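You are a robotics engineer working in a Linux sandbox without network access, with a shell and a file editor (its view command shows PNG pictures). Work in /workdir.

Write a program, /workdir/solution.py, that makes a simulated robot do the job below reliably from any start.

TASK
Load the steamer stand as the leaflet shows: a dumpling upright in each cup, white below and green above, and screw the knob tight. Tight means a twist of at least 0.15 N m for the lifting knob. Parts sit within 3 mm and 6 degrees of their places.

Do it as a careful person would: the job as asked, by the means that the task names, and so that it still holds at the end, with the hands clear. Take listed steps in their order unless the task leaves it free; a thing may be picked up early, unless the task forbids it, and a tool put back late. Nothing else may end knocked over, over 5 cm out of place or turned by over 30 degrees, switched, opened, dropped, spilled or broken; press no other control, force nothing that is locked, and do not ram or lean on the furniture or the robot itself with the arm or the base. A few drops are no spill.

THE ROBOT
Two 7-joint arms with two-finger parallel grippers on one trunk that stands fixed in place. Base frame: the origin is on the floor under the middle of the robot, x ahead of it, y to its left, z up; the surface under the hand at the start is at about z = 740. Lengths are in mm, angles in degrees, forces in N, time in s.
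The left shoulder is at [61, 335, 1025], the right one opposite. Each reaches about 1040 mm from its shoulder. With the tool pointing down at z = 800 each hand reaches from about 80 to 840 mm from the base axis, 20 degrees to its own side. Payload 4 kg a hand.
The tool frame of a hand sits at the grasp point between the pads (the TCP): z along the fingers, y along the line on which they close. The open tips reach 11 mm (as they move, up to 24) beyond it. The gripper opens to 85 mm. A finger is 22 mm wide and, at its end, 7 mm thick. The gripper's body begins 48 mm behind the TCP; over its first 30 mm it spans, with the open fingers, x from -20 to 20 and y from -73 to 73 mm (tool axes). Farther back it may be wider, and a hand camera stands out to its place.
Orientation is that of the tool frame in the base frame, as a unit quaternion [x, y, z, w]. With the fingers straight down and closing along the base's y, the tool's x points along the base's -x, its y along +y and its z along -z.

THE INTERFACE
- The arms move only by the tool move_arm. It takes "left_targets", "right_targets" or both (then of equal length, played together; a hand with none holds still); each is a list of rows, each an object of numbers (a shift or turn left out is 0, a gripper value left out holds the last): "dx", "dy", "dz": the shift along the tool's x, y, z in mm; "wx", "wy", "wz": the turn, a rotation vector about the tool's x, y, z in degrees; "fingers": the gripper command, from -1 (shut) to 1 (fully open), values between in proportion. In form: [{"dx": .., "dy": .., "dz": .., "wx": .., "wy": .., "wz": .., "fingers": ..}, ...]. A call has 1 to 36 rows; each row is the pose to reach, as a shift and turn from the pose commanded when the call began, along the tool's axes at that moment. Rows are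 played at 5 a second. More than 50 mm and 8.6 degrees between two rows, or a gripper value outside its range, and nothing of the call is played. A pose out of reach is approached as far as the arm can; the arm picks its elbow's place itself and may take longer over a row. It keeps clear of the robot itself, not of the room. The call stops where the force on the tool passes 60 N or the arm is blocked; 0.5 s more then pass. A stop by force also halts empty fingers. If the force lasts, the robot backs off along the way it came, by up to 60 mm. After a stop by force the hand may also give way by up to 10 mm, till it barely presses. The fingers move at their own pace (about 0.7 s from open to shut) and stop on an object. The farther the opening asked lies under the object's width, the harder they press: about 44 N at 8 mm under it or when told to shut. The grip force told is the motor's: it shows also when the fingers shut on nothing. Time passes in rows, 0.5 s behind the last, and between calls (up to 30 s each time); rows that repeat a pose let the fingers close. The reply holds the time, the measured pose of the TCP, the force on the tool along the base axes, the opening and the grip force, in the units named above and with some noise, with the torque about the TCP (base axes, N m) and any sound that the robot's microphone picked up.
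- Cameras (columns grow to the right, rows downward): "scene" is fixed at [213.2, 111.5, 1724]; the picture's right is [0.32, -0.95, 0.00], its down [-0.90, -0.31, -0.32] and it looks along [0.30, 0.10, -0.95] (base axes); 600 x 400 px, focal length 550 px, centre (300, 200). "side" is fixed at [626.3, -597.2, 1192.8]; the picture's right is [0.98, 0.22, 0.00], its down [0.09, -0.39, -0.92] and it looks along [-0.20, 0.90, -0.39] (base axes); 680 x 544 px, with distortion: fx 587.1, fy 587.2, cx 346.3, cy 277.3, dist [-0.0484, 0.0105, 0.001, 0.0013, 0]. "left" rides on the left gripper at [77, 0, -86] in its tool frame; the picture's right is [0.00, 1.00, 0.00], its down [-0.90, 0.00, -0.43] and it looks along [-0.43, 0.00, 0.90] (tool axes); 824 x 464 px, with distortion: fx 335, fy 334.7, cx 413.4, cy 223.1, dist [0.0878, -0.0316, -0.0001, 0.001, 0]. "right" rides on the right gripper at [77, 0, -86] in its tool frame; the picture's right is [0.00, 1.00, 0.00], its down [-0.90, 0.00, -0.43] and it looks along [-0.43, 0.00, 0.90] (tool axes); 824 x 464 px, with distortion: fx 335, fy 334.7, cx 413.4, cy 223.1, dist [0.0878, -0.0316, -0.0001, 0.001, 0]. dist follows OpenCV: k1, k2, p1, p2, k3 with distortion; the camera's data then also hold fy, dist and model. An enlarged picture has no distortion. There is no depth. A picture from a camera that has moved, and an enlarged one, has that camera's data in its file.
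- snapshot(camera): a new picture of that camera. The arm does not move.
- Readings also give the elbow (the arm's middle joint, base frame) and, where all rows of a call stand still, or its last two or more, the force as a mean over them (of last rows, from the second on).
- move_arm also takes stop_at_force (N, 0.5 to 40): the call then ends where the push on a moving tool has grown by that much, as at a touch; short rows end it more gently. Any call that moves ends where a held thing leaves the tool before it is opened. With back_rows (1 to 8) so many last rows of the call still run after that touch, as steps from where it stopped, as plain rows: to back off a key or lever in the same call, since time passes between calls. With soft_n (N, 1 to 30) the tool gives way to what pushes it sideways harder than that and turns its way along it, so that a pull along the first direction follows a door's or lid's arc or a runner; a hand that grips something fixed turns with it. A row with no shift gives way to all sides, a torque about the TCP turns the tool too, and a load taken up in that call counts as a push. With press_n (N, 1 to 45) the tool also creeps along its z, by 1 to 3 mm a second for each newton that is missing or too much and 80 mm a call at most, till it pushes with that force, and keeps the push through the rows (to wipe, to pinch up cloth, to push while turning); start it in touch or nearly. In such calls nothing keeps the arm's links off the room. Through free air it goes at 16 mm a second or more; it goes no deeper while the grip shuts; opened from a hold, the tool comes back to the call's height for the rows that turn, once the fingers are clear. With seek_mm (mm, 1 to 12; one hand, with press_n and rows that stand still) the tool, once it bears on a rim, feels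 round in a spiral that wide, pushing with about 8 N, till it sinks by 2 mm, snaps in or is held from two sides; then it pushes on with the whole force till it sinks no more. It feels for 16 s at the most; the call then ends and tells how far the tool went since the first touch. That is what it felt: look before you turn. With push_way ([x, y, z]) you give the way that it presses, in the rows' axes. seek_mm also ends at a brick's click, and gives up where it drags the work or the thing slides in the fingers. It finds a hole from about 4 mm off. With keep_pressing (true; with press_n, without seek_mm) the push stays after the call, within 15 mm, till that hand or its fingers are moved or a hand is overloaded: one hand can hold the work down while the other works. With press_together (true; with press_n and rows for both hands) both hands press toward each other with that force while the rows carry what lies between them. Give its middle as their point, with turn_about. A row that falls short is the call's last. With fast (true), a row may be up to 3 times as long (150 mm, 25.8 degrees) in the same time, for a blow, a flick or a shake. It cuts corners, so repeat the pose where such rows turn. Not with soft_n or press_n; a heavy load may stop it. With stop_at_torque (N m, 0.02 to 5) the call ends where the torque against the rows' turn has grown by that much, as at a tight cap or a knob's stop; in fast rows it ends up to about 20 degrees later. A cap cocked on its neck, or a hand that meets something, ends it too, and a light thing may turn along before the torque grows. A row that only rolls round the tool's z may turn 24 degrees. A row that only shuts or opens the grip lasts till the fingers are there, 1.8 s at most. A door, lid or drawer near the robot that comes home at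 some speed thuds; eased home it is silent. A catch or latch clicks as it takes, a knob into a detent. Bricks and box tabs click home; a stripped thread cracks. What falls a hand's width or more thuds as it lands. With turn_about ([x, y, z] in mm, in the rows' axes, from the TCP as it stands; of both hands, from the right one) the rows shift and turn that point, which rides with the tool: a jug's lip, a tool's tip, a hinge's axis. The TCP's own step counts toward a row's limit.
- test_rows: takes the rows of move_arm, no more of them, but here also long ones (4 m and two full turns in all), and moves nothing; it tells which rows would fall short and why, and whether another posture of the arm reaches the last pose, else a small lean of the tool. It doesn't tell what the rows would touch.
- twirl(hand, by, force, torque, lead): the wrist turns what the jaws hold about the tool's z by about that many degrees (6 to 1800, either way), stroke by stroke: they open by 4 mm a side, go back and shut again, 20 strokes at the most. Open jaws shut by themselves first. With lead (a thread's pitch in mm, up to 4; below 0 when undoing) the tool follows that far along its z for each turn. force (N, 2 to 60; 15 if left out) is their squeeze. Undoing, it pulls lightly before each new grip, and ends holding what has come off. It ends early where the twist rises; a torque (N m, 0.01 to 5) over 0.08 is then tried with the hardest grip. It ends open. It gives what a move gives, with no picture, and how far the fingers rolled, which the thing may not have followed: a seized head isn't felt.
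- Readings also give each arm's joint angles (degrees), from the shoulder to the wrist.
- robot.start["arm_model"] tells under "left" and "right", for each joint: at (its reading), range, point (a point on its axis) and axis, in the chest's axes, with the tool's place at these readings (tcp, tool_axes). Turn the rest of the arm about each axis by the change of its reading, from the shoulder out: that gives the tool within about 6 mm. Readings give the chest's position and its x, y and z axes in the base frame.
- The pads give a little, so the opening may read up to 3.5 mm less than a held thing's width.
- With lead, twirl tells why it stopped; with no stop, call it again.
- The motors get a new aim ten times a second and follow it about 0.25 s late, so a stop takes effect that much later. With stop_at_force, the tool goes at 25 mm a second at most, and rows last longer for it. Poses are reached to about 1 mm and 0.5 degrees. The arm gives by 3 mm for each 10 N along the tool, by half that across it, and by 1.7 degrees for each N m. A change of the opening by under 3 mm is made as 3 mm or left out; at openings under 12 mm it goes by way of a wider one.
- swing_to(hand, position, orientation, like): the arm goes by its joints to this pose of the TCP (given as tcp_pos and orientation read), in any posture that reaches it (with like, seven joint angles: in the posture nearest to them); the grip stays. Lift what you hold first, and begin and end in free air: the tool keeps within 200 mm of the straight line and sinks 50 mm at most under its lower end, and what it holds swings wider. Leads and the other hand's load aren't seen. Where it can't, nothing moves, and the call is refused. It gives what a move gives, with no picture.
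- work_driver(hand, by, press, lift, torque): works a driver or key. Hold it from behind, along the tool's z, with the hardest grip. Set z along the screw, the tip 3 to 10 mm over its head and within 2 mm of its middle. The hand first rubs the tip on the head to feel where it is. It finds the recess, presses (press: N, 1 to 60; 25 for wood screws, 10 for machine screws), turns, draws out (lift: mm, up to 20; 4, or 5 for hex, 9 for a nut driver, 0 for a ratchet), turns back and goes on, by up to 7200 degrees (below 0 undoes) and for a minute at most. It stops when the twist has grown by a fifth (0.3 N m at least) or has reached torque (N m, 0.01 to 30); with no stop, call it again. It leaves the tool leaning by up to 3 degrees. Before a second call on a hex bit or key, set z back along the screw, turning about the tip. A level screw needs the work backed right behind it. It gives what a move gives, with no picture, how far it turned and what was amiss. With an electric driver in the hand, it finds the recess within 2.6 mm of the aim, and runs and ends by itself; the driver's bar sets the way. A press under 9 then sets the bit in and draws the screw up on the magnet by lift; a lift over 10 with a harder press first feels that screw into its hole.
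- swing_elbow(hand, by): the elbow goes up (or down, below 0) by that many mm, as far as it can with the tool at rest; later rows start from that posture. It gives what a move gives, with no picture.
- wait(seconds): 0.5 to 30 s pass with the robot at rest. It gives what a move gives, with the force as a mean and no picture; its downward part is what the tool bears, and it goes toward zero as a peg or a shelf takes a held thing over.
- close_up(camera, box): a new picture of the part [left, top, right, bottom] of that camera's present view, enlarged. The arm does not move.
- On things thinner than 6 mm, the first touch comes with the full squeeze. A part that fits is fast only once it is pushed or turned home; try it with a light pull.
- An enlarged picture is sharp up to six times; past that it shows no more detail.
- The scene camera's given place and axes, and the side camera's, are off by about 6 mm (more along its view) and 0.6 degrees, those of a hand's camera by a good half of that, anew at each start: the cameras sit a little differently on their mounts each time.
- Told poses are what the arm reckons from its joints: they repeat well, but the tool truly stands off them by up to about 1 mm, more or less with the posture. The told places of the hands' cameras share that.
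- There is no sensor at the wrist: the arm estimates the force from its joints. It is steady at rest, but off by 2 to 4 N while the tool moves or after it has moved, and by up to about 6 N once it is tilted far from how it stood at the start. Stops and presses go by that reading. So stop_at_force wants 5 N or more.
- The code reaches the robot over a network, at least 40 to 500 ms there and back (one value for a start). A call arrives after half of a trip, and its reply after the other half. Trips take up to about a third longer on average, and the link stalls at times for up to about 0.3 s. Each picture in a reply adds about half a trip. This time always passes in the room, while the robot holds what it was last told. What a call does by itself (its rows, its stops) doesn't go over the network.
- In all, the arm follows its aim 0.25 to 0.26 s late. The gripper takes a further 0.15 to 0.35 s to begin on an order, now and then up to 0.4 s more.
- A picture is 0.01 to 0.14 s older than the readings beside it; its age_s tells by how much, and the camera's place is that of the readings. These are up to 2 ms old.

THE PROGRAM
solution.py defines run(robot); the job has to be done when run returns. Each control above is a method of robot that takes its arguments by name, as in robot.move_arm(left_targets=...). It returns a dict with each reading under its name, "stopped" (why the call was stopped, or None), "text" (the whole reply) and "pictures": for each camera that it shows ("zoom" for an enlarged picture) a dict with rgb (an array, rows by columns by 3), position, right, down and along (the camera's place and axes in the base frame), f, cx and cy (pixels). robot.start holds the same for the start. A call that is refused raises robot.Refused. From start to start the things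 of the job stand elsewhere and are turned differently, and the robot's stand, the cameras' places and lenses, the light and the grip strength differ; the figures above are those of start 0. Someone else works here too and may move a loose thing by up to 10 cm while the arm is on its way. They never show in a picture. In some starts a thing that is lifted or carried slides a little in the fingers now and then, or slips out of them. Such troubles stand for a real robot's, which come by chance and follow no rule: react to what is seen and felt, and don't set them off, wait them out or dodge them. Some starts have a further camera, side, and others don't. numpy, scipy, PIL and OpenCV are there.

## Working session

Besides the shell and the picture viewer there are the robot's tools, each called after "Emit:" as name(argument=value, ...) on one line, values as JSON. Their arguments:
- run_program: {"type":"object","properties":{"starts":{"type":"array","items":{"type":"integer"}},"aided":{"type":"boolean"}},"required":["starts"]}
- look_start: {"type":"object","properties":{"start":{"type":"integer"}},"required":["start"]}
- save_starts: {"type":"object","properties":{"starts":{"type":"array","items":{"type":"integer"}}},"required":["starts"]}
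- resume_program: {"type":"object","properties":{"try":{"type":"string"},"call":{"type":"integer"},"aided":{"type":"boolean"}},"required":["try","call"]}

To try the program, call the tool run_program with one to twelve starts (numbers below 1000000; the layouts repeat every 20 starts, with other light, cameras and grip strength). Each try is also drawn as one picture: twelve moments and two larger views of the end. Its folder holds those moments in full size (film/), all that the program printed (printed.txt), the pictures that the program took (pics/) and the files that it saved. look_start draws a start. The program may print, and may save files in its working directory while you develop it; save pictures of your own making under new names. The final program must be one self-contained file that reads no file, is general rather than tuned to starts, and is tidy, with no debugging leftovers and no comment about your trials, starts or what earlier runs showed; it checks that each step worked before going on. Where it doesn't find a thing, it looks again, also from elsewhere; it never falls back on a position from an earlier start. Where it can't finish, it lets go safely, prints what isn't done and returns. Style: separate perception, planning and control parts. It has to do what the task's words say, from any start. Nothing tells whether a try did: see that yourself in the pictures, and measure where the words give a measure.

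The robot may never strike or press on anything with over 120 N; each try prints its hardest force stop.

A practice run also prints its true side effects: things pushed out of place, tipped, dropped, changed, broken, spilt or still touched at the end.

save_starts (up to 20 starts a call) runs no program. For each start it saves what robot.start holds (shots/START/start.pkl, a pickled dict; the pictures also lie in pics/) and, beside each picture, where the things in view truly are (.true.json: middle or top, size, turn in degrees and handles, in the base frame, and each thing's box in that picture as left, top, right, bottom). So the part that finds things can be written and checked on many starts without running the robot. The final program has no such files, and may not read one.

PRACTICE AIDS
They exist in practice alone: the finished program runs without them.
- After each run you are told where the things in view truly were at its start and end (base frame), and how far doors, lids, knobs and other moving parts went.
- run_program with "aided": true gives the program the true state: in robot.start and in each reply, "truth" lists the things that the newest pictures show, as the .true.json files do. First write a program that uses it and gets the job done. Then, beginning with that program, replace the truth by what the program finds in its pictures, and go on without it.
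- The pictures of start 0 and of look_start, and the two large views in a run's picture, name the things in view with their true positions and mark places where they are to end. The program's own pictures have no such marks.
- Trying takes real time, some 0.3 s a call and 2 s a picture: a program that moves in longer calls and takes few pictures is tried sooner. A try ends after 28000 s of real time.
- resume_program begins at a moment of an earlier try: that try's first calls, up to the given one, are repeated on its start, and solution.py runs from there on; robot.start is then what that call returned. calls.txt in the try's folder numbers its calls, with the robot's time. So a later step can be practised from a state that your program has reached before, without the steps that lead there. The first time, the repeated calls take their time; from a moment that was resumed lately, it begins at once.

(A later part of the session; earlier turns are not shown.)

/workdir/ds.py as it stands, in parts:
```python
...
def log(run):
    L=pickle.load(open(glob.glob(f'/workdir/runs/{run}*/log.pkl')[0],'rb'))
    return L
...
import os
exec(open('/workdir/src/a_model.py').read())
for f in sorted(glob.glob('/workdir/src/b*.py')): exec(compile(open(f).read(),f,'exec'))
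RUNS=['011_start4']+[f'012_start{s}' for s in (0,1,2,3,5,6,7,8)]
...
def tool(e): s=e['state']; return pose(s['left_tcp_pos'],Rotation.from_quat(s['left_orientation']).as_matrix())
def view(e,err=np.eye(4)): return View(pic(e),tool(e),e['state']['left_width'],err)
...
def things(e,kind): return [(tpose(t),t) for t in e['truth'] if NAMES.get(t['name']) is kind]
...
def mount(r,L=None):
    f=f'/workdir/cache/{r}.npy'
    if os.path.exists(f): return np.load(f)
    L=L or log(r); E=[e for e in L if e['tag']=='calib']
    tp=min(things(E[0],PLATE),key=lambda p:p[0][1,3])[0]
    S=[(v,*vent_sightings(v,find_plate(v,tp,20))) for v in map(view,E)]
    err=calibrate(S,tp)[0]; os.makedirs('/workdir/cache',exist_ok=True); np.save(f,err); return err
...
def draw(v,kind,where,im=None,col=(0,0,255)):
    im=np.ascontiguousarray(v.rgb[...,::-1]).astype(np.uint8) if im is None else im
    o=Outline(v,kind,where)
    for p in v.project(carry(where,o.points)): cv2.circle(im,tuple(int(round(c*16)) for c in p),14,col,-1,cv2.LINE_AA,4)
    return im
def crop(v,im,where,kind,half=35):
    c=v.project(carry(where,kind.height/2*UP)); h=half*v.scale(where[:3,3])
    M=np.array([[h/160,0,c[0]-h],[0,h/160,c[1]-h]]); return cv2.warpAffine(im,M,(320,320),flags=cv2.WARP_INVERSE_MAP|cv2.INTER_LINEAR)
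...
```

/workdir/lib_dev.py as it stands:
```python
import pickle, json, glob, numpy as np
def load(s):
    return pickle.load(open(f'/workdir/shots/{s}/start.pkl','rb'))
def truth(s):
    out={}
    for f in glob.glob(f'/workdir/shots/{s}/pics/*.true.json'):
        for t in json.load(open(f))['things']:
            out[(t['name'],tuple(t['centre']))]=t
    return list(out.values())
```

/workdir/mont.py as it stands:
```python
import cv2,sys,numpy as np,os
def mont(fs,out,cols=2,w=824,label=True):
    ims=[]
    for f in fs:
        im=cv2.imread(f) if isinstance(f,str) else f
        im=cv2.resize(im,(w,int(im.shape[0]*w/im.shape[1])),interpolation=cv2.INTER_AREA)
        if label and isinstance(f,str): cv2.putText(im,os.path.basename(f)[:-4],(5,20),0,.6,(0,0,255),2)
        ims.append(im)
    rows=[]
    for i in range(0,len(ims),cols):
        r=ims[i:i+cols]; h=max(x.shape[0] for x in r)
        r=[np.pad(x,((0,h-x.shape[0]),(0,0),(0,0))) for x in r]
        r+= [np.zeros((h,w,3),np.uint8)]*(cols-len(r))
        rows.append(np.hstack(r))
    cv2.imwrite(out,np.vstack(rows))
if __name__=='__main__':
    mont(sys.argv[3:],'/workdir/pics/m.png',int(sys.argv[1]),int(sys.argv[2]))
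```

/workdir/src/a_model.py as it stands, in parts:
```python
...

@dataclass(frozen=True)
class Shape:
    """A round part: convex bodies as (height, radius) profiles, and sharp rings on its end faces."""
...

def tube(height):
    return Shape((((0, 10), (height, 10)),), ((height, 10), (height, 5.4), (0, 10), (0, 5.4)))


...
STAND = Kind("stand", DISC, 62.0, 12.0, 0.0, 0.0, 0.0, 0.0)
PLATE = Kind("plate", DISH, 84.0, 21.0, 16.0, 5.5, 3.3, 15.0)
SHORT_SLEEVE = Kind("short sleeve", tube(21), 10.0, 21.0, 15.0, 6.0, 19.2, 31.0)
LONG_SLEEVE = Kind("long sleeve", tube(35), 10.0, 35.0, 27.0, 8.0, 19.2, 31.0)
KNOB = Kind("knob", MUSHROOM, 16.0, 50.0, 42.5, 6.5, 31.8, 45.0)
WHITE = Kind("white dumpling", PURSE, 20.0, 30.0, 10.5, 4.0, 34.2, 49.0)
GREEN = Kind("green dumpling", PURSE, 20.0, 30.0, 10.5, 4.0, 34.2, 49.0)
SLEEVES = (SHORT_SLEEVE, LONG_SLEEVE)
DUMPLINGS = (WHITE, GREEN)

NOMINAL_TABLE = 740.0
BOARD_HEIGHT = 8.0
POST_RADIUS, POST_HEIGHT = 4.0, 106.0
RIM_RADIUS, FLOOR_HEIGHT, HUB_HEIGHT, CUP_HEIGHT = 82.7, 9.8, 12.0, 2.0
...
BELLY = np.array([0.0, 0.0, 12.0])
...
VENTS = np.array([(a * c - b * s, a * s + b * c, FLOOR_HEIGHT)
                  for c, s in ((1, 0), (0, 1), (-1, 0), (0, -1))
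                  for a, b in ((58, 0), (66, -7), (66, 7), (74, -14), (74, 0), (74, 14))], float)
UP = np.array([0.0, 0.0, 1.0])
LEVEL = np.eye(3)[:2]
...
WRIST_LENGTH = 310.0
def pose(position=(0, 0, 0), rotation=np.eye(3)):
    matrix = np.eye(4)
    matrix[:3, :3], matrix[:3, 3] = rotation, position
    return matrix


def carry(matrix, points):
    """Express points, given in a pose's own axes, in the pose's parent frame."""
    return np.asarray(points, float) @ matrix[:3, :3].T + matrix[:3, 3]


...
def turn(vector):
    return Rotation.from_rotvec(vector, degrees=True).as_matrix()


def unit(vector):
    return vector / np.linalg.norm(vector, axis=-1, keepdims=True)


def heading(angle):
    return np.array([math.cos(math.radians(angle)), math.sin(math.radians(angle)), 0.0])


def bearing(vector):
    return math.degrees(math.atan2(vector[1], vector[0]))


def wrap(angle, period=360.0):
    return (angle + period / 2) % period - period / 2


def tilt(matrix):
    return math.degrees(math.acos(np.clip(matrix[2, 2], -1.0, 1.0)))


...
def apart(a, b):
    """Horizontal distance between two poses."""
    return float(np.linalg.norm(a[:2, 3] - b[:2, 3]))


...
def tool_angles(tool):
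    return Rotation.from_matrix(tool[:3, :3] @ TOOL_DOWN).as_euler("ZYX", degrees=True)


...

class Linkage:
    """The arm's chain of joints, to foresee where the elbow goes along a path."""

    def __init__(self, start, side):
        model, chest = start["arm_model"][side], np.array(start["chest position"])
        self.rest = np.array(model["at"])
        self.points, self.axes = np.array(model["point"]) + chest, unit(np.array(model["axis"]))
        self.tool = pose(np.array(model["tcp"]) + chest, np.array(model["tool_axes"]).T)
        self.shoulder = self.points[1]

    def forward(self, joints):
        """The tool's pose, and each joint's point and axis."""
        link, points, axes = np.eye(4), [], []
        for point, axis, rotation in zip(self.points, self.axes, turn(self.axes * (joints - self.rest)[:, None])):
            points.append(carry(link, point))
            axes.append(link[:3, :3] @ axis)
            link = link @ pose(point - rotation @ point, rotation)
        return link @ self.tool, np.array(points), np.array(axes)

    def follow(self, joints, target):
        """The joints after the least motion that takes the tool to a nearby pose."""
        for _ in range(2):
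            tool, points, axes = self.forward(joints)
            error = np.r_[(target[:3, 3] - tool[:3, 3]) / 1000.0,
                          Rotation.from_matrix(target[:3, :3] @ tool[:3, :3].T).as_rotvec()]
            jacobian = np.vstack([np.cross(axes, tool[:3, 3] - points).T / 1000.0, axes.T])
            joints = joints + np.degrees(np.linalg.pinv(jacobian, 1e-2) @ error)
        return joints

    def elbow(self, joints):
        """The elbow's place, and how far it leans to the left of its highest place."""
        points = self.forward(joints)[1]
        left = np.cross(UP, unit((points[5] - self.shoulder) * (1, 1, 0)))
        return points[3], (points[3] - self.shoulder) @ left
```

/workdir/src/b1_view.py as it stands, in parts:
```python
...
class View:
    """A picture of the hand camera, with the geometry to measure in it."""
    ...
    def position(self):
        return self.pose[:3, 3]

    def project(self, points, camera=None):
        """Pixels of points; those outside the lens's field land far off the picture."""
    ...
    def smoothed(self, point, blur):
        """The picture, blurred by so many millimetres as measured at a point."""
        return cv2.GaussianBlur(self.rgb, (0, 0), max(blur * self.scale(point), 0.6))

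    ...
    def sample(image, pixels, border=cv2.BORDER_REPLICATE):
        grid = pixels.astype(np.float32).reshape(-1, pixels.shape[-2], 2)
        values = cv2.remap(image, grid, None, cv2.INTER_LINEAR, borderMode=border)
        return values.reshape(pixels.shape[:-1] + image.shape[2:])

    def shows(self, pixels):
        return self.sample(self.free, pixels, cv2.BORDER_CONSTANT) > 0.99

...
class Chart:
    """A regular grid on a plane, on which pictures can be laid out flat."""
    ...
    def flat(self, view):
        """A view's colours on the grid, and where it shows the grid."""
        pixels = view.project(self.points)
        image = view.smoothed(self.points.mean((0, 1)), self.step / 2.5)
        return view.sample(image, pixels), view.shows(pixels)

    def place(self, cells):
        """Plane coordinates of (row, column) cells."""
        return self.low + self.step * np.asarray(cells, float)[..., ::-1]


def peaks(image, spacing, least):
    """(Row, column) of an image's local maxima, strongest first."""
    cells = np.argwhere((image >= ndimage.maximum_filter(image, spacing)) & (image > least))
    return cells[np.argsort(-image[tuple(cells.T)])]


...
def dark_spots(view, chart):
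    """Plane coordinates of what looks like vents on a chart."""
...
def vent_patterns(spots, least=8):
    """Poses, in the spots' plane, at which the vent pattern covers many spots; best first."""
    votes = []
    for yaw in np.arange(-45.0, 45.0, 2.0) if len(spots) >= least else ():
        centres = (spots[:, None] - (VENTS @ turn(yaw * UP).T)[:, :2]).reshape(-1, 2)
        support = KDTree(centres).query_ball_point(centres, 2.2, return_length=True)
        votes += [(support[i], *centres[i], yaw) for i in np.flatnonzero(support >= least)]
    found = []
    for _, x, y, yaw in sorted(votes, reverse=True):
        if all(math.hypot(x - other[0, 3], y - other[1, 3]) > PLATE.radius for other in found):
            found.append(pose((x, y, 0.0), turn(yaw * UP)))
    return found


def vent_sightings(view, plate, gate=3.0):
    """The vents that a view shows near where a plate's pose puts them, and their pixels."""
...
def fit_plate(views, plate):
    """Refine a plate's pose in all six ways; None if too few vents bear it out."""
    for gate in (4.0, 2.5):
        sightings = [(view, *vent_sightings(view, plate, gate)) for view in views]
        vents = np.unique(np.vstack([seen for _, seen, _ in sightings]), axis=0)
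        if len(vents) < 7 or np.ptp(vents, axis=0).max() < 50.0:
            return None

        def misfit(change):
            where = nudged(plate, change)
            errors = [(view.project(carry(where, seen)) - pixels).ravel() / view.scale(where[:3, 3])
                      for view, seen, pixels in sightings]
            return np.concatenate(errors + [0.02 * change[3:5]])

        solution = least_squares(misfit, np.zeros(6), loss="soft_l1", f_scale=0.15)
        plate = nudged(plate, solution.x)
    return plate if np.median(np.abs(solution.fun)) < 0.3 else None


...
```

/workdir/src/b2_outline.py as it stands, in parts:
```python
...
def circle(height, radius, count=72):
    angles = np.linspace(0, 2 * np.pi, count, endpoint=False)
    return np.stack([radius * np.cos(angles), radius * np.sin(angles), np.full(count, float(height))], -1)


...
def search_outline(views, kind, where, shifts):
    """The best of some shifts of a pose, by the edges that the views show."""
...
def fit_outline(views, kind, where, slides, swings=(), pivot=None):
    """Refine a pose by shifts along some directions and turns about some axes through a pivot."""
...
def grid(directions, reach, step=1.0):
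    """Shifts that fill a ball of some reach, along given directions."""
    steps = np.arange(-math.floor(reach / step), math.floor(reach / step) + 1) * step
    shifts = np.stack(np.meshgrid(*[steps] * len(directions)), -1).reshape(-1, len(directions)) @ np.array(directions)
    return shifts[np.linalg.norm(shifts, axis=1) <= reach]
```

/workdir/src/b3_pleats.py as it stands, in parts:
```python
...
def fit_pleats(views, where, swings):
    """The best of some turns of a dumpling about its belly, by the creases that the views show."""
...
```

View /workdir/pics/m.png

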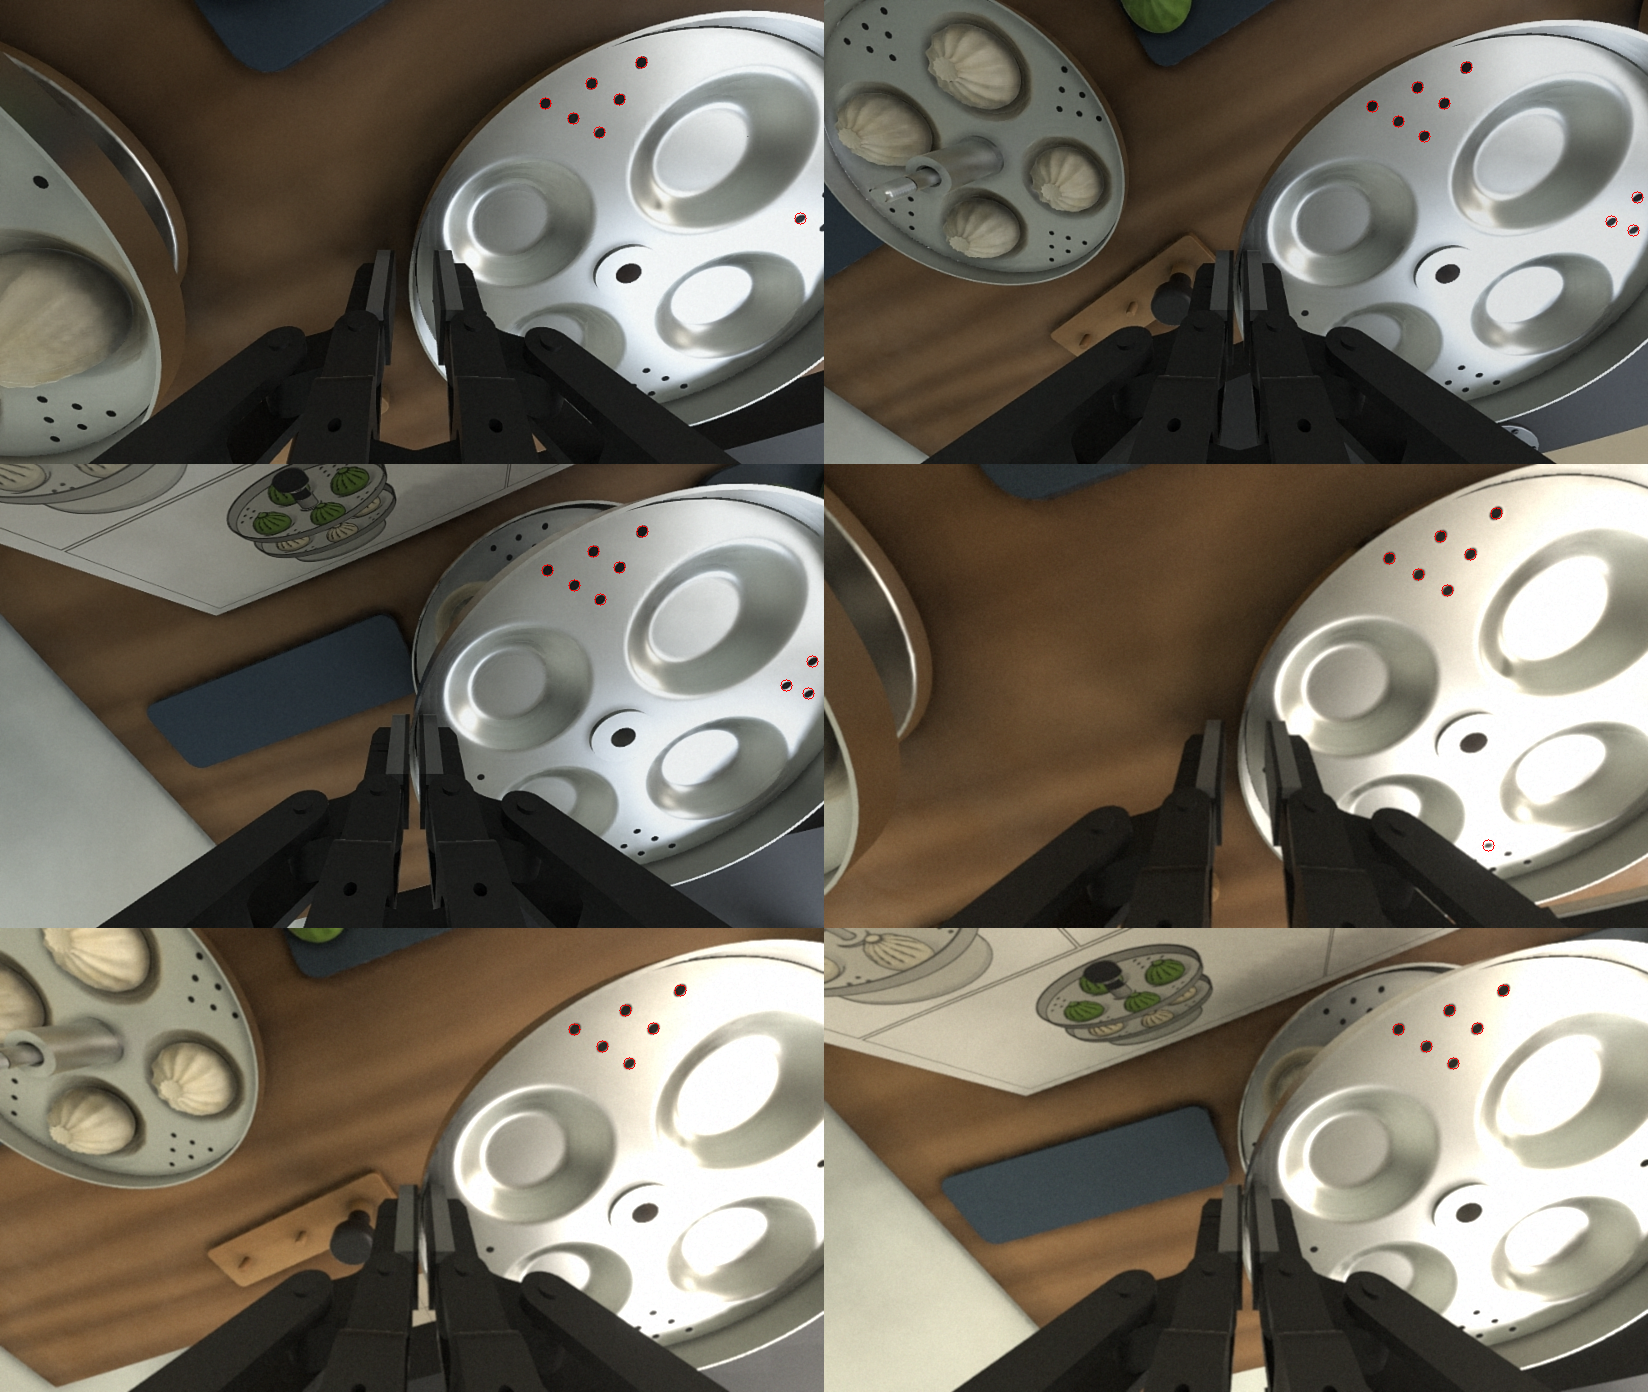

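```bash
cd /workdir && python - <<'EOF'
import re
p='src/b1_view.py'; s=open(p).read()
s=s.replace("> PLATE.radius for other in found)","> 1.6 * PLATE.radius for other in found)")
s=s.replace("if len(vents) < 7 or","if len(vents) < 8 or")
open(p,'w').write(s)
p='src/a_model.py'; s=open(p).read()
s=s.replace('''@dataclass(frozen=True)
class Kind:''','''@dataclass(frozen=True, eq=False)
class Kind:''')
s=s.replace('''def tube(height):''','''@dataclass(eq=False)
class Part:
    """A thing of some kind, where it was last seen."""
    kind: Kind
    pose: np.ndarray

    @property
    def middle(self):
        return carry(self.pose, self.kind.height / 2 * UP)


def tube(height):''')
s=s.replace('''DUMPLINGS = (WHITE, GREEN)
''','''DUMPLINGS = (WHITE, GREEN)
STEPS = (SHORT_SLEEVE, PLATE, *[WHITE] * 4, LONG_SLEEVE, PLATE, *[GREEN] * 4, KNOB)
''')
s=s.replace('''BOARD_HEIGHT = 8.0
''','''BOARD_HEIGHT, CLUTTER_HEIGHT, LEAFLET_LEAN = 8.0, 55.0, 28.0
''')
i=s.index('\nclass Linkage')
s=s[:i]+'''class Linkage:
    """An arm's chain of joints."""

    def __init__(self, start, side):
        model, chest = start["arm_model"][side], np.array(start["chest position"])
        self.rest, self.limits = np.array(model["at"]), np.array(model["range"])
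        self.points, self.axes = np.array(model["point"]) + chest, unit(np.array(model["axis"]))
        self.tool = pose(np.array(model["tcp"]) + chest, np.array(model["tool_axes"]).T)
        self.shoulder = self.points[1]

    def forward(self, joints):
        """The tool's pose, and each joint's place."""
        link, points = np.eye(4), []
        for point, rotation in zip(self.points, turn(self.axes * (joints - self.rest)[:, None])):
            points.append(carry(link, point))
            link = link @ pose(point - rotation @ point, rotation)
        return link @ self.tool, np.array(points)

    def posture(self, tool):
        """The joints that bring the tool to a pose with the elbow at its highest; None if out of reach."""
        facing = bearing(tool[:3, 3] - WRIST_LENGTH * tool[:3, 2] - self.shoulder)
        joints = np.array([0.0, 30.0, 0.0, 90.0, 0.0, 60.0, 0.0])
        joints[0] = wrap(facing - bearing(self.forward(joints)[0][:3, 3] - self.shoulder)) * self.axes[0, 2]
        joints[6] = wrap(tool_angles(tool)[0] - tool_angles(self.forward(joints)[0])[0]) * np.sign(self.axes[6, 2])

        def misfit(joints):
            reached, points = self.forward(joints)
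            twist = Rotation.from_matrix(reached[:3, :3] @ tool[:3, :3].T).as_rotvec(degrees=True)
            return np.r_[reached[:3, 3] - tool[:3, 3], 5.0 * twist, (points[3] - self.shoulder) @ heading(facing + 90)]

        low, high = self.limits.T + [[2.0], [-2.0]]
        solution = least_squares(misfit, np.clip(joints, low + 1, high - 1), bounds=(low, high), max_nfev=30)
        return solution.x if np.abs(solution.fun[:6]).max() < 2.0 else None
'''
open(p,'w').write(s)
EOF
cat > src/b4_survey.py <<'EOF'


# ----- Close measurements of a part whose place is roughly known -------------

def measure_lean(views, kind, fit, slides, axes):
    """Let a dumpling's fit lean about some axes, if its outline and pleats together bear that out."""
    unturned = fit_pleats(views, fit.pose, np.zeros((1, 3))).support + fit.support
    best, best_score = fit, unturned + 0.02
    for reach in (10.0, 30.0):
        pleats = fit_pleats(views, fit.pose, grid(axes, reach, reach / 15.0))
        turned = fit_outline(views, kind, pleats.pose, slides)
        if pleats.support + turned.support > best_score:
            best, best_score = turned, pleats.support + turned.support + 0.02
    return best


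def measure_standing(views, kind, guess, reach=8.0):
    """A part that stands near a guess, at the same height."""
    fit = fit_outline(views, kind, search_outline(views, kind, guess, grid(LEVEL, reach)), LEVEL)
    return measure_lean(views, kind, fit, LEVEL, LEVEL) if kind in DUMPLINGS else fit


def measure_held(view, kind, tool, opening, guess):
    """A part between the pads, which may have slid along them or swung about the line on which they close."""
    x, y, z = tool[:3, :3].T
    if kind in DUMPLINGS:
        side = unit(np.cross(y, guess[:3, 2]))
        guess = pose(guess[:3, 3], np.column_stack([side, np.cross(guess[:3, 2], side), guess[:3, 2]]))
        squash = np.diag([1.0, min((opening + 1.7) / (2 * kind.radius), 1.0), 1.0, 1.0])
        start = search_outline([view], kind, guess @ squash, grid([x, z], 5.0))
        fit = measure_lean([view], kind, fit_outline([view], kind, start, [x, y, z]), [x, y, z], [y])
        return Fit(fit.pose @ np.linalg.inv(squash), fit.support)
    pivot, fits = carry(guess, kind.pinch_height * UP), []
    for swing in (0.0, 8.0, -8.0, 16.0, -16.0, 24.0, -24.0):
        start = pose(pivot, turn(swing * y)) @ pose(-pivot) @ guess
        start = search_outline([view], kind, start, grid([x, z], 9.0))
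        fits.append(fit_outline([view], kind, fit_outline([view], kind, start, [x, y, z]).pose, [x, y, z], [y]))
        if fits[-1].support > 0.65:
            break
    return max(fits, key=lambda fit: fit.support)


# ----- Colours, and the search of the table ----------------------------------

TABLE_CHART = Chart(pose(NOMINAL_TABLE * UP), (100, -450), (950, 800), 3.0)


class Palette:
    """Tells colours apart by how they differ from the table's wood, which undoes a colour cast."""

    def __init__(self, view):
        rgb, shown = TABLE_CHART.flat(view)
        tints = self._tint(rgb[shown])
        tints = tints[np.abs(tints[:, 1]) < 0.2]
        self.reference = np.median(tints[tints[:, 0] > np.percentile(tints[:, 0], 93) - 0.15], axis=0)

    @staticmethod
    def _tint(rgb):
        red, green, blue = np.moveaxis(np.log(rgb + 8.0), -1, 0)
        return np.stack([red - blue, green - (red + blue) / 2], -1)

    def _offsets(self, rgb):
        """Warmth and greenness of colours, as against the wood."""
        return np.moveaxis(self._tint(rgb) - self.reference, -1, 0)

    def wood(self, rgb):
        warmth, greenness = self._offsets(rgb)
        return (np.abs(warmth) < 0.22) & (np.abs(greenness) < 0.09)

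    def board(self, rgb):
        return self._offsets(rgb)[0] < -0.92

    def like(self, kind, rgb, view):
        """Where colours from a view could belong to a kind of part."""
        warmth, greenness = self._offsets(rgb)
        if kind is GREEN:
            return greenness > 0.13
        grey = (warmth < -0.18) & (greenness < 0.13) & ~self.board(rgb)
        sparse = view.rgb[::8, ::8]
        wood = self.wood(sparse)
        light = rgb.mean(-1) / (np.median(sparse[wood].mean(-1)) if wood.mean() > 0.03 else 0.6 * sparse.mean())
        if kind is WHITE:
            return grey & (light > 0.9)
        return grey & (light < 0.9) if kind is KNOB else grey
EOF
cat > t18.py <<'EOF'
from ds import *
import lib_dev as l
for r in RUNS:
    L=log(r); err=mount(r,L); E=[e for e in L if e['tag']=='scan']; V=[view(e,err) for e in E]
    st=l.load(int(r.split('start')[1])); T=pose(st['left_tcp_pos'],Rotation.from_quat(st['left_orientation']).as_matrix())
    pal=Palette(View(st['pictures']['left'],T,85,np.eye(4)))
    out=[r,pal.reference.round(2)]
    def col(P):
        v=best_views(V,P.mean(0))[0] if 0 else max([v for v in V if v.shows(v.project(P)).all()],key=lambda v:unit(v.position-P.mean(0))[2])
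        rgb=v.sample(v.smoothed(P[0],1),v.project(P)); return np.percentile(pal._offsets(rgb)[0],[5,50,95]).round(2),int(rgb.mean())
    k=[p for e in E for p,_ in things(e,KNOB)][0]; out+=['knob',*col(carry(k,circle(50,8)))]
    k=[p for e in E for p,_ in things(e,STAND)][0]; out+=['stand',*col(carry(k,circle(10,40)))]
    k=[p for e in E for p,_ in things(e,SHORT_SLEEVE)][0]; out+=['sl',*col(carry(k,circle(21,8)))]
    k=[p for e in E for p,_ in things(e,WHITE)][1]; out+=['board',*col(carry(k,circle(0,25)))]
    print(*out)
EOF
python t18.py
```

```text
011_start4 [0.6  0.04] knob [-0.55 -0.54 -0.53] 39 stand [-0.52 -0.5  -0.47] 120 sl [-0.49 -0.47 -0.39] 111 board [-0.8  -0.75 -0.34] 62
012_start0 [0.62 0.06] knob [-0.57 -0.54 -0.52] 48 stand [-0.52 -0.51 -0.48] 134 sl [-0.49 -0.48 -0.47] 130 board [-0.79 -0.76 -0.34] 64
012_start1 [0.57 0.05] knob [-0.56 -0.54 -0.52] 56 stand [-0.53 -0.51 -0.47] 143 sl [-0.5  -0.48 -0.46] 148 board [-0.78 -0.75 -0.34] 82
012_start2 [0.51 0.04] knob [-0.54 -0.53 -0.51] 45 stand [-0.49 -0.48 -0.47] 135 sl [-0.49 -0.46 -0.45] 151 board [-0.78 -0.74 -0.66] 41
012_start3 [0.62 0.02] knob [-0.53 -0.53 -0.52] 58 stand [-0.51 -0.49 -0.46] 167 sl [-0.5  -0.47 -0.43] 165 board [-0.76 -0.72 -0.33] 83
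012_start5 [0.64 0.04] knob [-0.58 -0.55 -0.53] 49 stand [-0.51 -0.49 -0.47] 134 sl [-0.5  -0.47 -0.37] 121 board [-0.78 -0.74 -0.51] 38
012_start6 [0.47 0.04] knob [-0.55 -0.54 -0.53] 54 stand [-0.51 -0.5  -0.48] 149 sl [-0.49 -0.48 -0.44] 157 board [-0.79 -0.76 -0.38] 65
012_start7 [0.66 0.06] knob [-0.55 -0.54 -0.52] 58 stand [-0.52 -0.51 -0.48] 171 sl [-0.51 -0.49 -0.45] 166 board [-0.79 -0.74 -0.38] 87
012_start8 [0.6  0.03] knob [-0.56 -0.55 -0.55] 45 stand [-0.53 -0.52 -0.5 ] 145 sl [-0.51 -0.48 -0.42] 150 board [-0.78 -0.74 -0.36] 69
```

```bash
cd /workdir && sed -i 's/\[0\] < -0.92/[0] < -0.65/' src/b4_survey.py && cat >> src/b4_survey.py <<'EOF'


def disc(radius):
    size = math.ceil(radius)
    return (np.hypot(*np.mgrid[-size:size + 1, -size:size + 1]) <= radius).astype(np.float32)


def colour_spots(views, palette, kind, height, area):
    """Places at a height where the views show a patch of a kind's colour and size; best first."""
    chart = Chart(pose(height * UP), *area, 2.0)
    votes, weight = 0.0, 1e-6
    for view in views:
        rgb, shown = chart.flat(view)
        steepness = shown * unit(view.position - chart.points)[..., 2] ** 8
        votes, weight = votes + steepness * palette.like(kind, rgb, view), weight + steepness
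    share = (votes / weight).astype(np.float32)
    inner, edge, outer = (disc((kind.radius + more) / chart.step) for more in (-1.0, 3.0, 9.0))
    within, near, far = (cv2.filter2D(share, -1, kernel, borderType=cv2.BORDER_CONSTANT)
                         for kernel in (inner, edge, outer))
    score = within / inner.sum() - (far - near) / (outer.sum() - edge.sum())
    return chart.place(peaks(score, int(kind.radius), 0.2)[:16])


def best_views(views, point, count=2):
    """The views that show a point most nearly from above."""
    showing = [view for view in views if view.shows(view.project(point + circle(0.0, 12.0, 8))).all()]
    return sorted(showing, key=lambda view: -unit(view.position - point)[2])[:count]


def find_standing(views, palette, kind, floors, area):
    """Fits of upright parts of a kind within an area, standing at one of some heights."""
    top = BELLY[2] if kind in DUMPLINGS else kind.height
    fits = []
    for spot in colour_spots(views, palette, kind, floors[0] + top, area):
        seen = np.r_[spot, floors[0] + top]
        witnesses = best_views(views, seen)
        for floor in floors if witnesses else ():
            ray = seen - witnesses[0].position
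            guess = pose(seen + ray * (floor - floors[0]) / ray[2] - top * UP)
            guess = search_outline(witnesses, kind, guess, grid(LEVEL, 7.0))
            fit = fit_outline(witnesses, kind, guess, LEVEL)
            if fit.support > 0.3:
                rise = fit_outline(witnesses, kind, fit.pose, np.eye(3)).pose[2, 3] - floor
                fits.append(Fit(fit.pose, fit.support / (1.0 + (rise / 6.0) ** 2)))
    return fits


def find_plates(views, height, area):
    """Fits of the plates that lie about level at a height within an area."""
    plane, fits = pose((height + FLOOR_HEIGHT) * UP), []
    for view in views:
        low = np.maximum(np.subtract(area[0], PLATE.radius), view.position[:2] - 280.0)
        high = np.minimum(np.add(area[1], PLATE.radius), view.position[:2] + 280.0)
        if np.all(high > low + PLATE.radius):
            for pattern in vent_patterns(dark_spots(view, Chart(plane, low, high, 0.6))):
                plate = fit_plate([view], pose(height * UP) @ pattern)
                if plate is not None and tilt(plate) < 25.0:
                    fits.append(Fit(plate, len(vent_sightings(view, plate)[0]) / len(VENTS)))
    return fits


def take_stock(views, palette, wanted, table, area, known=()):
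    """The wanted parts (kinds, with repeats) that the views show in an area, besides some known ones."""
    options = []
    for kind in set(wanted):
        if kind is PLATE:
            fits = find_plates(views, table, area)
        else:
            fits = find_standing(views, palette, kind, [table] if kind is STAND else [table + BOARD_HEIGHT, table], area)
        options += [(fit.support, Part(kind, fit.pose)) for fit in fits if fit.support > LEAST_SUPPORT]
    wanted, found = list(wanted), []
    for _, part in sorted(options, key=lambda option: -option[0]):
        if part.kind in wanted and all(apart(part.pose, other.pose) > 0.8 * (part.kind.radius + other.kind.radius)
                                       for other in [*known, *found]):
            wanted.remove(part.kind)
            found.append(part)
    return found


# ----- The surroundings --------------------------------------------------------

def bare_table(views, palette):
    """The cells of the table's chart that some view shows as wood or board, and those that any shows."""
    bare, seen = False, False
    for view in views:
        rgb, shown = TABLE_CHART.flat(view)
        bare = bare | ndimage.binary_opening(shown & (palette.wood(rgb) | palette.board(rgb)) & (rgb.mean(2) > 20))
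        seen = seen | shown
    return bare, seen


class Room:
    """What hems the work in: a wall at the table's left end, the leaflet leaning away behind, and clutter."""

    def __init__(self, views, palette, parts=()):
        wood, board = False, False
        for view in views:
            rgb, shown = TABLE_CHART.flat(view)
            wood = wood | ndimage.binary_opening(shown & palette.wood(rgb) & (rgb.mean(2) > 25), iterations=2)
            board = board | shown & palette.board(rgb)
        cells = np.argwhere(wood & (wood.sum(1, keepdims=True) > 8))
        places = TABLE_CHART.place(cells)
        self.area = places.min(0), places.max(0)
        self.wall = places[:, 1].max()
        inside = cv2.fillConvexPoly(np.zeros(wood.shape, np.uint8),
                                    cv2.convexHull(cells[:, ::-1].astype(np.int32)), 1).astype(bool)
        strange = inside & ~wood & ~board
        for part in parts:
            strange &= np.linalg.norm(TABLE_CHART.points - part.pose[:3, 3], axis=2) > part.kind.radius + 15.0
        labels, count = ndimage.label(ndimage.binary_opening(strange, iterations=3))
        patches = sorted((TABLE_CHART.place(np.argwhere(labels == n + 1)) for n in range(count)), key=len)
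        self.leaflet, self.clutter = None, np.zeros((0, 2))
        if parts and patches:
            sheet = patches.pop()
            self.leaflet = np.percentile(sheet[:, 0], 1), sheet[:, 1].min(), sheet[:, 1].max()
            self.clutter = np.unique(np.round(np.vstack([self.clutter, *patches]) / 25.0), axis=0) * 25.0
EOF
sed -i 's/^def measure_lean/LEAST_SUPPORT = 0.4\n\n\ndef measure_lean/' src/b4_survey.py
cat > t11.py <<'EOF'
from ds import *
import time, lib_dev as l
for r in RUNS:
    L=log(r); err=mount(r,L); E=[e for e in L if e['tag']=='scan']; V=[view(e,err) for e in E]
    st=l.load(int(r.split('start')[1])); T=pose(st['left_tcp_pos'],Rotation.from_quat(st['left_orientation']).as_matrix())
    v0=View(st['pictures']['left'],T,85,np.eye(4)); pal=Palette(v0)
    t=time.time(); room=Room(V,pal)
    F=take_stock(V,pal,(STAND,)+STEPS,740,room.area)
    room2=Room(V,pal,F)
    print(r,len(F),[ (f.kind.name[0]+str(round(min(np.linalg.norm(f.pose[:3,3]-p[:3,3]) for e in E for p,_ in things(e,f.kind)),1))) for f in F],f'{time.time()-t:.1f}s')
    print('    ',Room([v0],pal).wall,room.area,room2.leaflet,len(room2.clutter),room2.clutter[room2.clutter[:,1]>room.wall-690].tolist())
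    for kind in (SHORT_SLEEVE,LONG_SLEEVE,KNOB,STAND,GREEN,WHITE):
        T=[p for e in E for p,_ in things(e,kind)]; G=find_standing(V,pal,kind,[740] if kind is STAND else [748,740],room.area)
        d=np.array([min(np.linalg.norm(f.pose[:3,3]-p[:3,3]) for p in T) for f in G]); su=np.array([f.support for f in G])
        print('      ',kind.name[:5],np.sort(su[d<3]).round(2)[-(4 if kind in DUMPLINGS else 1):][:1],su[d>=3].max(initial=0).round(2),end='')
    print()
EOF
python t11.py
```

```text
011_start4 14 ['p0.9', 'p0.7', 'w2.1', 'w2.1', 'w2.6', 'w2.5', 'g1.8', 'g2.1', 'g2.2', 'g1.7', 's1.7', 's0.9', 'k0.8', 'l1.1'] 8.3s
     510.0 (array([ 301., -255.]), array([841., 513.])) (np.float64(652.0), np.float64(-81.0), np.float64(438.0)) 34 [[800.0, 475.0], [825.0, 475.0], [825.0, 500.0]]
       short [0.53] 0.44       long  [0.48] 0.43       knob [0.53] 0.46       stand [0.59] 0.0       green [0.64] 0.4       white [0.73] 0.33
012_start0 14 ['p0.1', 'p0.7', 'w0.5', 'w0.6', 's0.4', 'w0.6', 'g0.1', 'g0.1', 'w0.6', 'g0.2', 'g0.3', 's0.2', 'k0.8', 'l0.8'] 8.3s
     516.0 (array([ 301., -252.]), array([832., 513.])) (np.float64(646.0), np.float64(-48.0), np.float64(477.0)) 29 []
       short [0.56] 0.47       long  [0.52] 0.42       knob [0.55] 0.45       stand [0.73] 0.29       green [0.66] 0.41       white [0.69] 0.45
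012_start1 14 ['p0.3', 'p0.6', 'w0.3', 'w0.3', 'w0.4', 's0.3', 'w0.4', 'g0.2', 'g0.4', 'g0.4', 'g0.3', 's0.4', 'l0.5', 'k0.2'] 10.0s
     615.0 (array([ 301., -150.]), array([820., 609.])) (np.float64(631.0), np.float64(78.0), np.float64(573.0)) 29 []
       short [0.61] 0.46       long  [0.6] 0.43       knob [0.59] 0.46       stand [0.78] 0.0       green [0.73] 0.57       white [0.77] 0.48
012_start2 14 ['p1.6', 'p1.6', 'w0.5', 'w0.7', 'w0.6', 'g1.1', 's0.7', 'w1.3', 'g1.0', 'g1.2', 'g1.1', 's0.6', 'l0.7', 'k1.1'] 11.8s
     561.0 (array([ 199., -150.]), array([742., 561.])) (np.float64(541.0), np.float64(0.0), np.float64(420.0)) 0 []
       short [0.63] 0.44       long  [0.56] 0.35       knob [0.56] 0.43       stand [0.77] 0.31       green [0.75] 0.53       white [0.76] 0.38
012_start3 14 ['p1.3', 'p0.4', 'w1.3', 'g1.4', 'g0.8', 'g0.6', 's1.6', 'w1.2', 'w1.4', 'w1.6', 'g1.2', 's0.8', 'k0.3', 'l1.3'] 8.9s
     513.0 (array([ 250., -252.]), array([793., 513.])) (np.float64(607.0), np.float64(-51.0), np.float64(420.0)) 30 []
       short [0.6] 0.37       long  [0.51] 0.43       knob [0.58] 0.46       stand [0.77] 0.0       green [0.74] 0.47       white [0.75] 0.55
012_start5 14 ['p0.7', 'p1.3', 'w1.2', 'w1.1', 's1.4', 'w1.0', 'g0.6', 'g0.8', 'w1.1', 'g0.7', 'g0.6', 'k1.1', 'l1.6', 's1.5'] 10.7s
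     513.0 (array([ 199., -258.]), array([742., 513.])) (np.float64(544.0), np.float64(-24.0), np.float64(447.0)) 30 []
       short [0.49] 0.35       long  [0.55] 0.4       knob [0.6] 0.36       stand [0.77] 0.32       green [0.73] 0.5       white [0.74] 0.56
012_start6 14 ['p0.3', 'p0.9', 'w0.7', 'g0.7', 's0.4', 'w1.1', 'w0.6', 'g0.8', 'g0.8', 'g0.6', 'w0.9', 's0.9', 'l0.7', 'k305.6'] 10.8s
     513.0 (array([ 253., -252.]), array([793., 510.])) (np.float64(598.0), np.float64(-81.0), np.float64(390.0)) 29 []
       short [0.58] 0.47       long  [0.56] 0.47       knob [0.44] 0.45       stand [0.77] 0.0       green [0.74] 0.57       white [0.71] 0.53
012_start7 14 ['p1.4', 'p0.9', 'w1.9', 'w1.8', 'g1.4', 'g1.3', 'w1.6', 's1.5', 'g0.9', 'g1.7', 'w1.2', 'k1.2', 's1.0', 'l0.7'] 9.1s
     618.0 (array([ 298., -147.]), array([820., 612.])) (np.float64(652.0), np.float64(57.0), np.float64(570.0)) 29 []
       short [0.54] 0.42       long  [0.51] 0.4       knob [0.54] 0.4       stand [0.71] 0.0       green [0.68] 0.54       white [0.63] 0.46
012_start8 14 ['p0.9', 'p1.4', 'w1.1', 'w1.2', 'w1.5', 'w0.7', 's1.2', 'g1.6', 'g0.9', 'g1.2', 'g1.3', 'k0.9', 's1.7', 'l1.1'] 8.7s
     510.0 (array([ 301., -258.]), array([832., 510.])) (np.float64(640.0), np.float64(-63.0), np.float64(471.0)) 30 []
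       short [0.57] 0.45       long  [0.55] 0.46       knob [0.59] 0.43       stand [0.74] 0.0       green [0.72] 0.51       white [0.75] 0.49
```

```bash
cd /workdir && cat > t19.py <<'EOF'
from ds import *
import time, lib_dev as l
from mont import mont
ims=[]
for r in RUNS[1::2]+['012_start6']:
    L=log(r); err=mount(r,L); E=[e for e in L if e['tag']=='scan']; V=[view(e,err) for e in E]
    pal=Palette(V[0]); room=Room(V,pal)
    for kind in (SHORT_SLEEVE,LONG_SLEEVE,KNOB):
        T=[p for e in E for p,_ in things(e,kind)]; G=find_standing(V,pal,kind,[748,740],room.area)
        G.sort(key=lambda f:-f.support)
        bad=[f for f in G if min(np.linalg.norm(f.pose[:3,3]-p[:3,3]) for p in T)>3][:2]
        for f in bad:
            v=best_views(V,carry(f.pose,UP*kind.height))[0]; im=crop(v,draw(v,kind,f.pose),f.pose,kind,45)
            cv2.putText(im,f'{kind.name} {f.support:.2f} {f.pose[2,3]:.0f}',(5,20),0,.6,(0,255,255),2); ims.append(im)
mont(ims,'pics/m.png',6,260)
EOF
python t19.py
```

```text
(no output)
```

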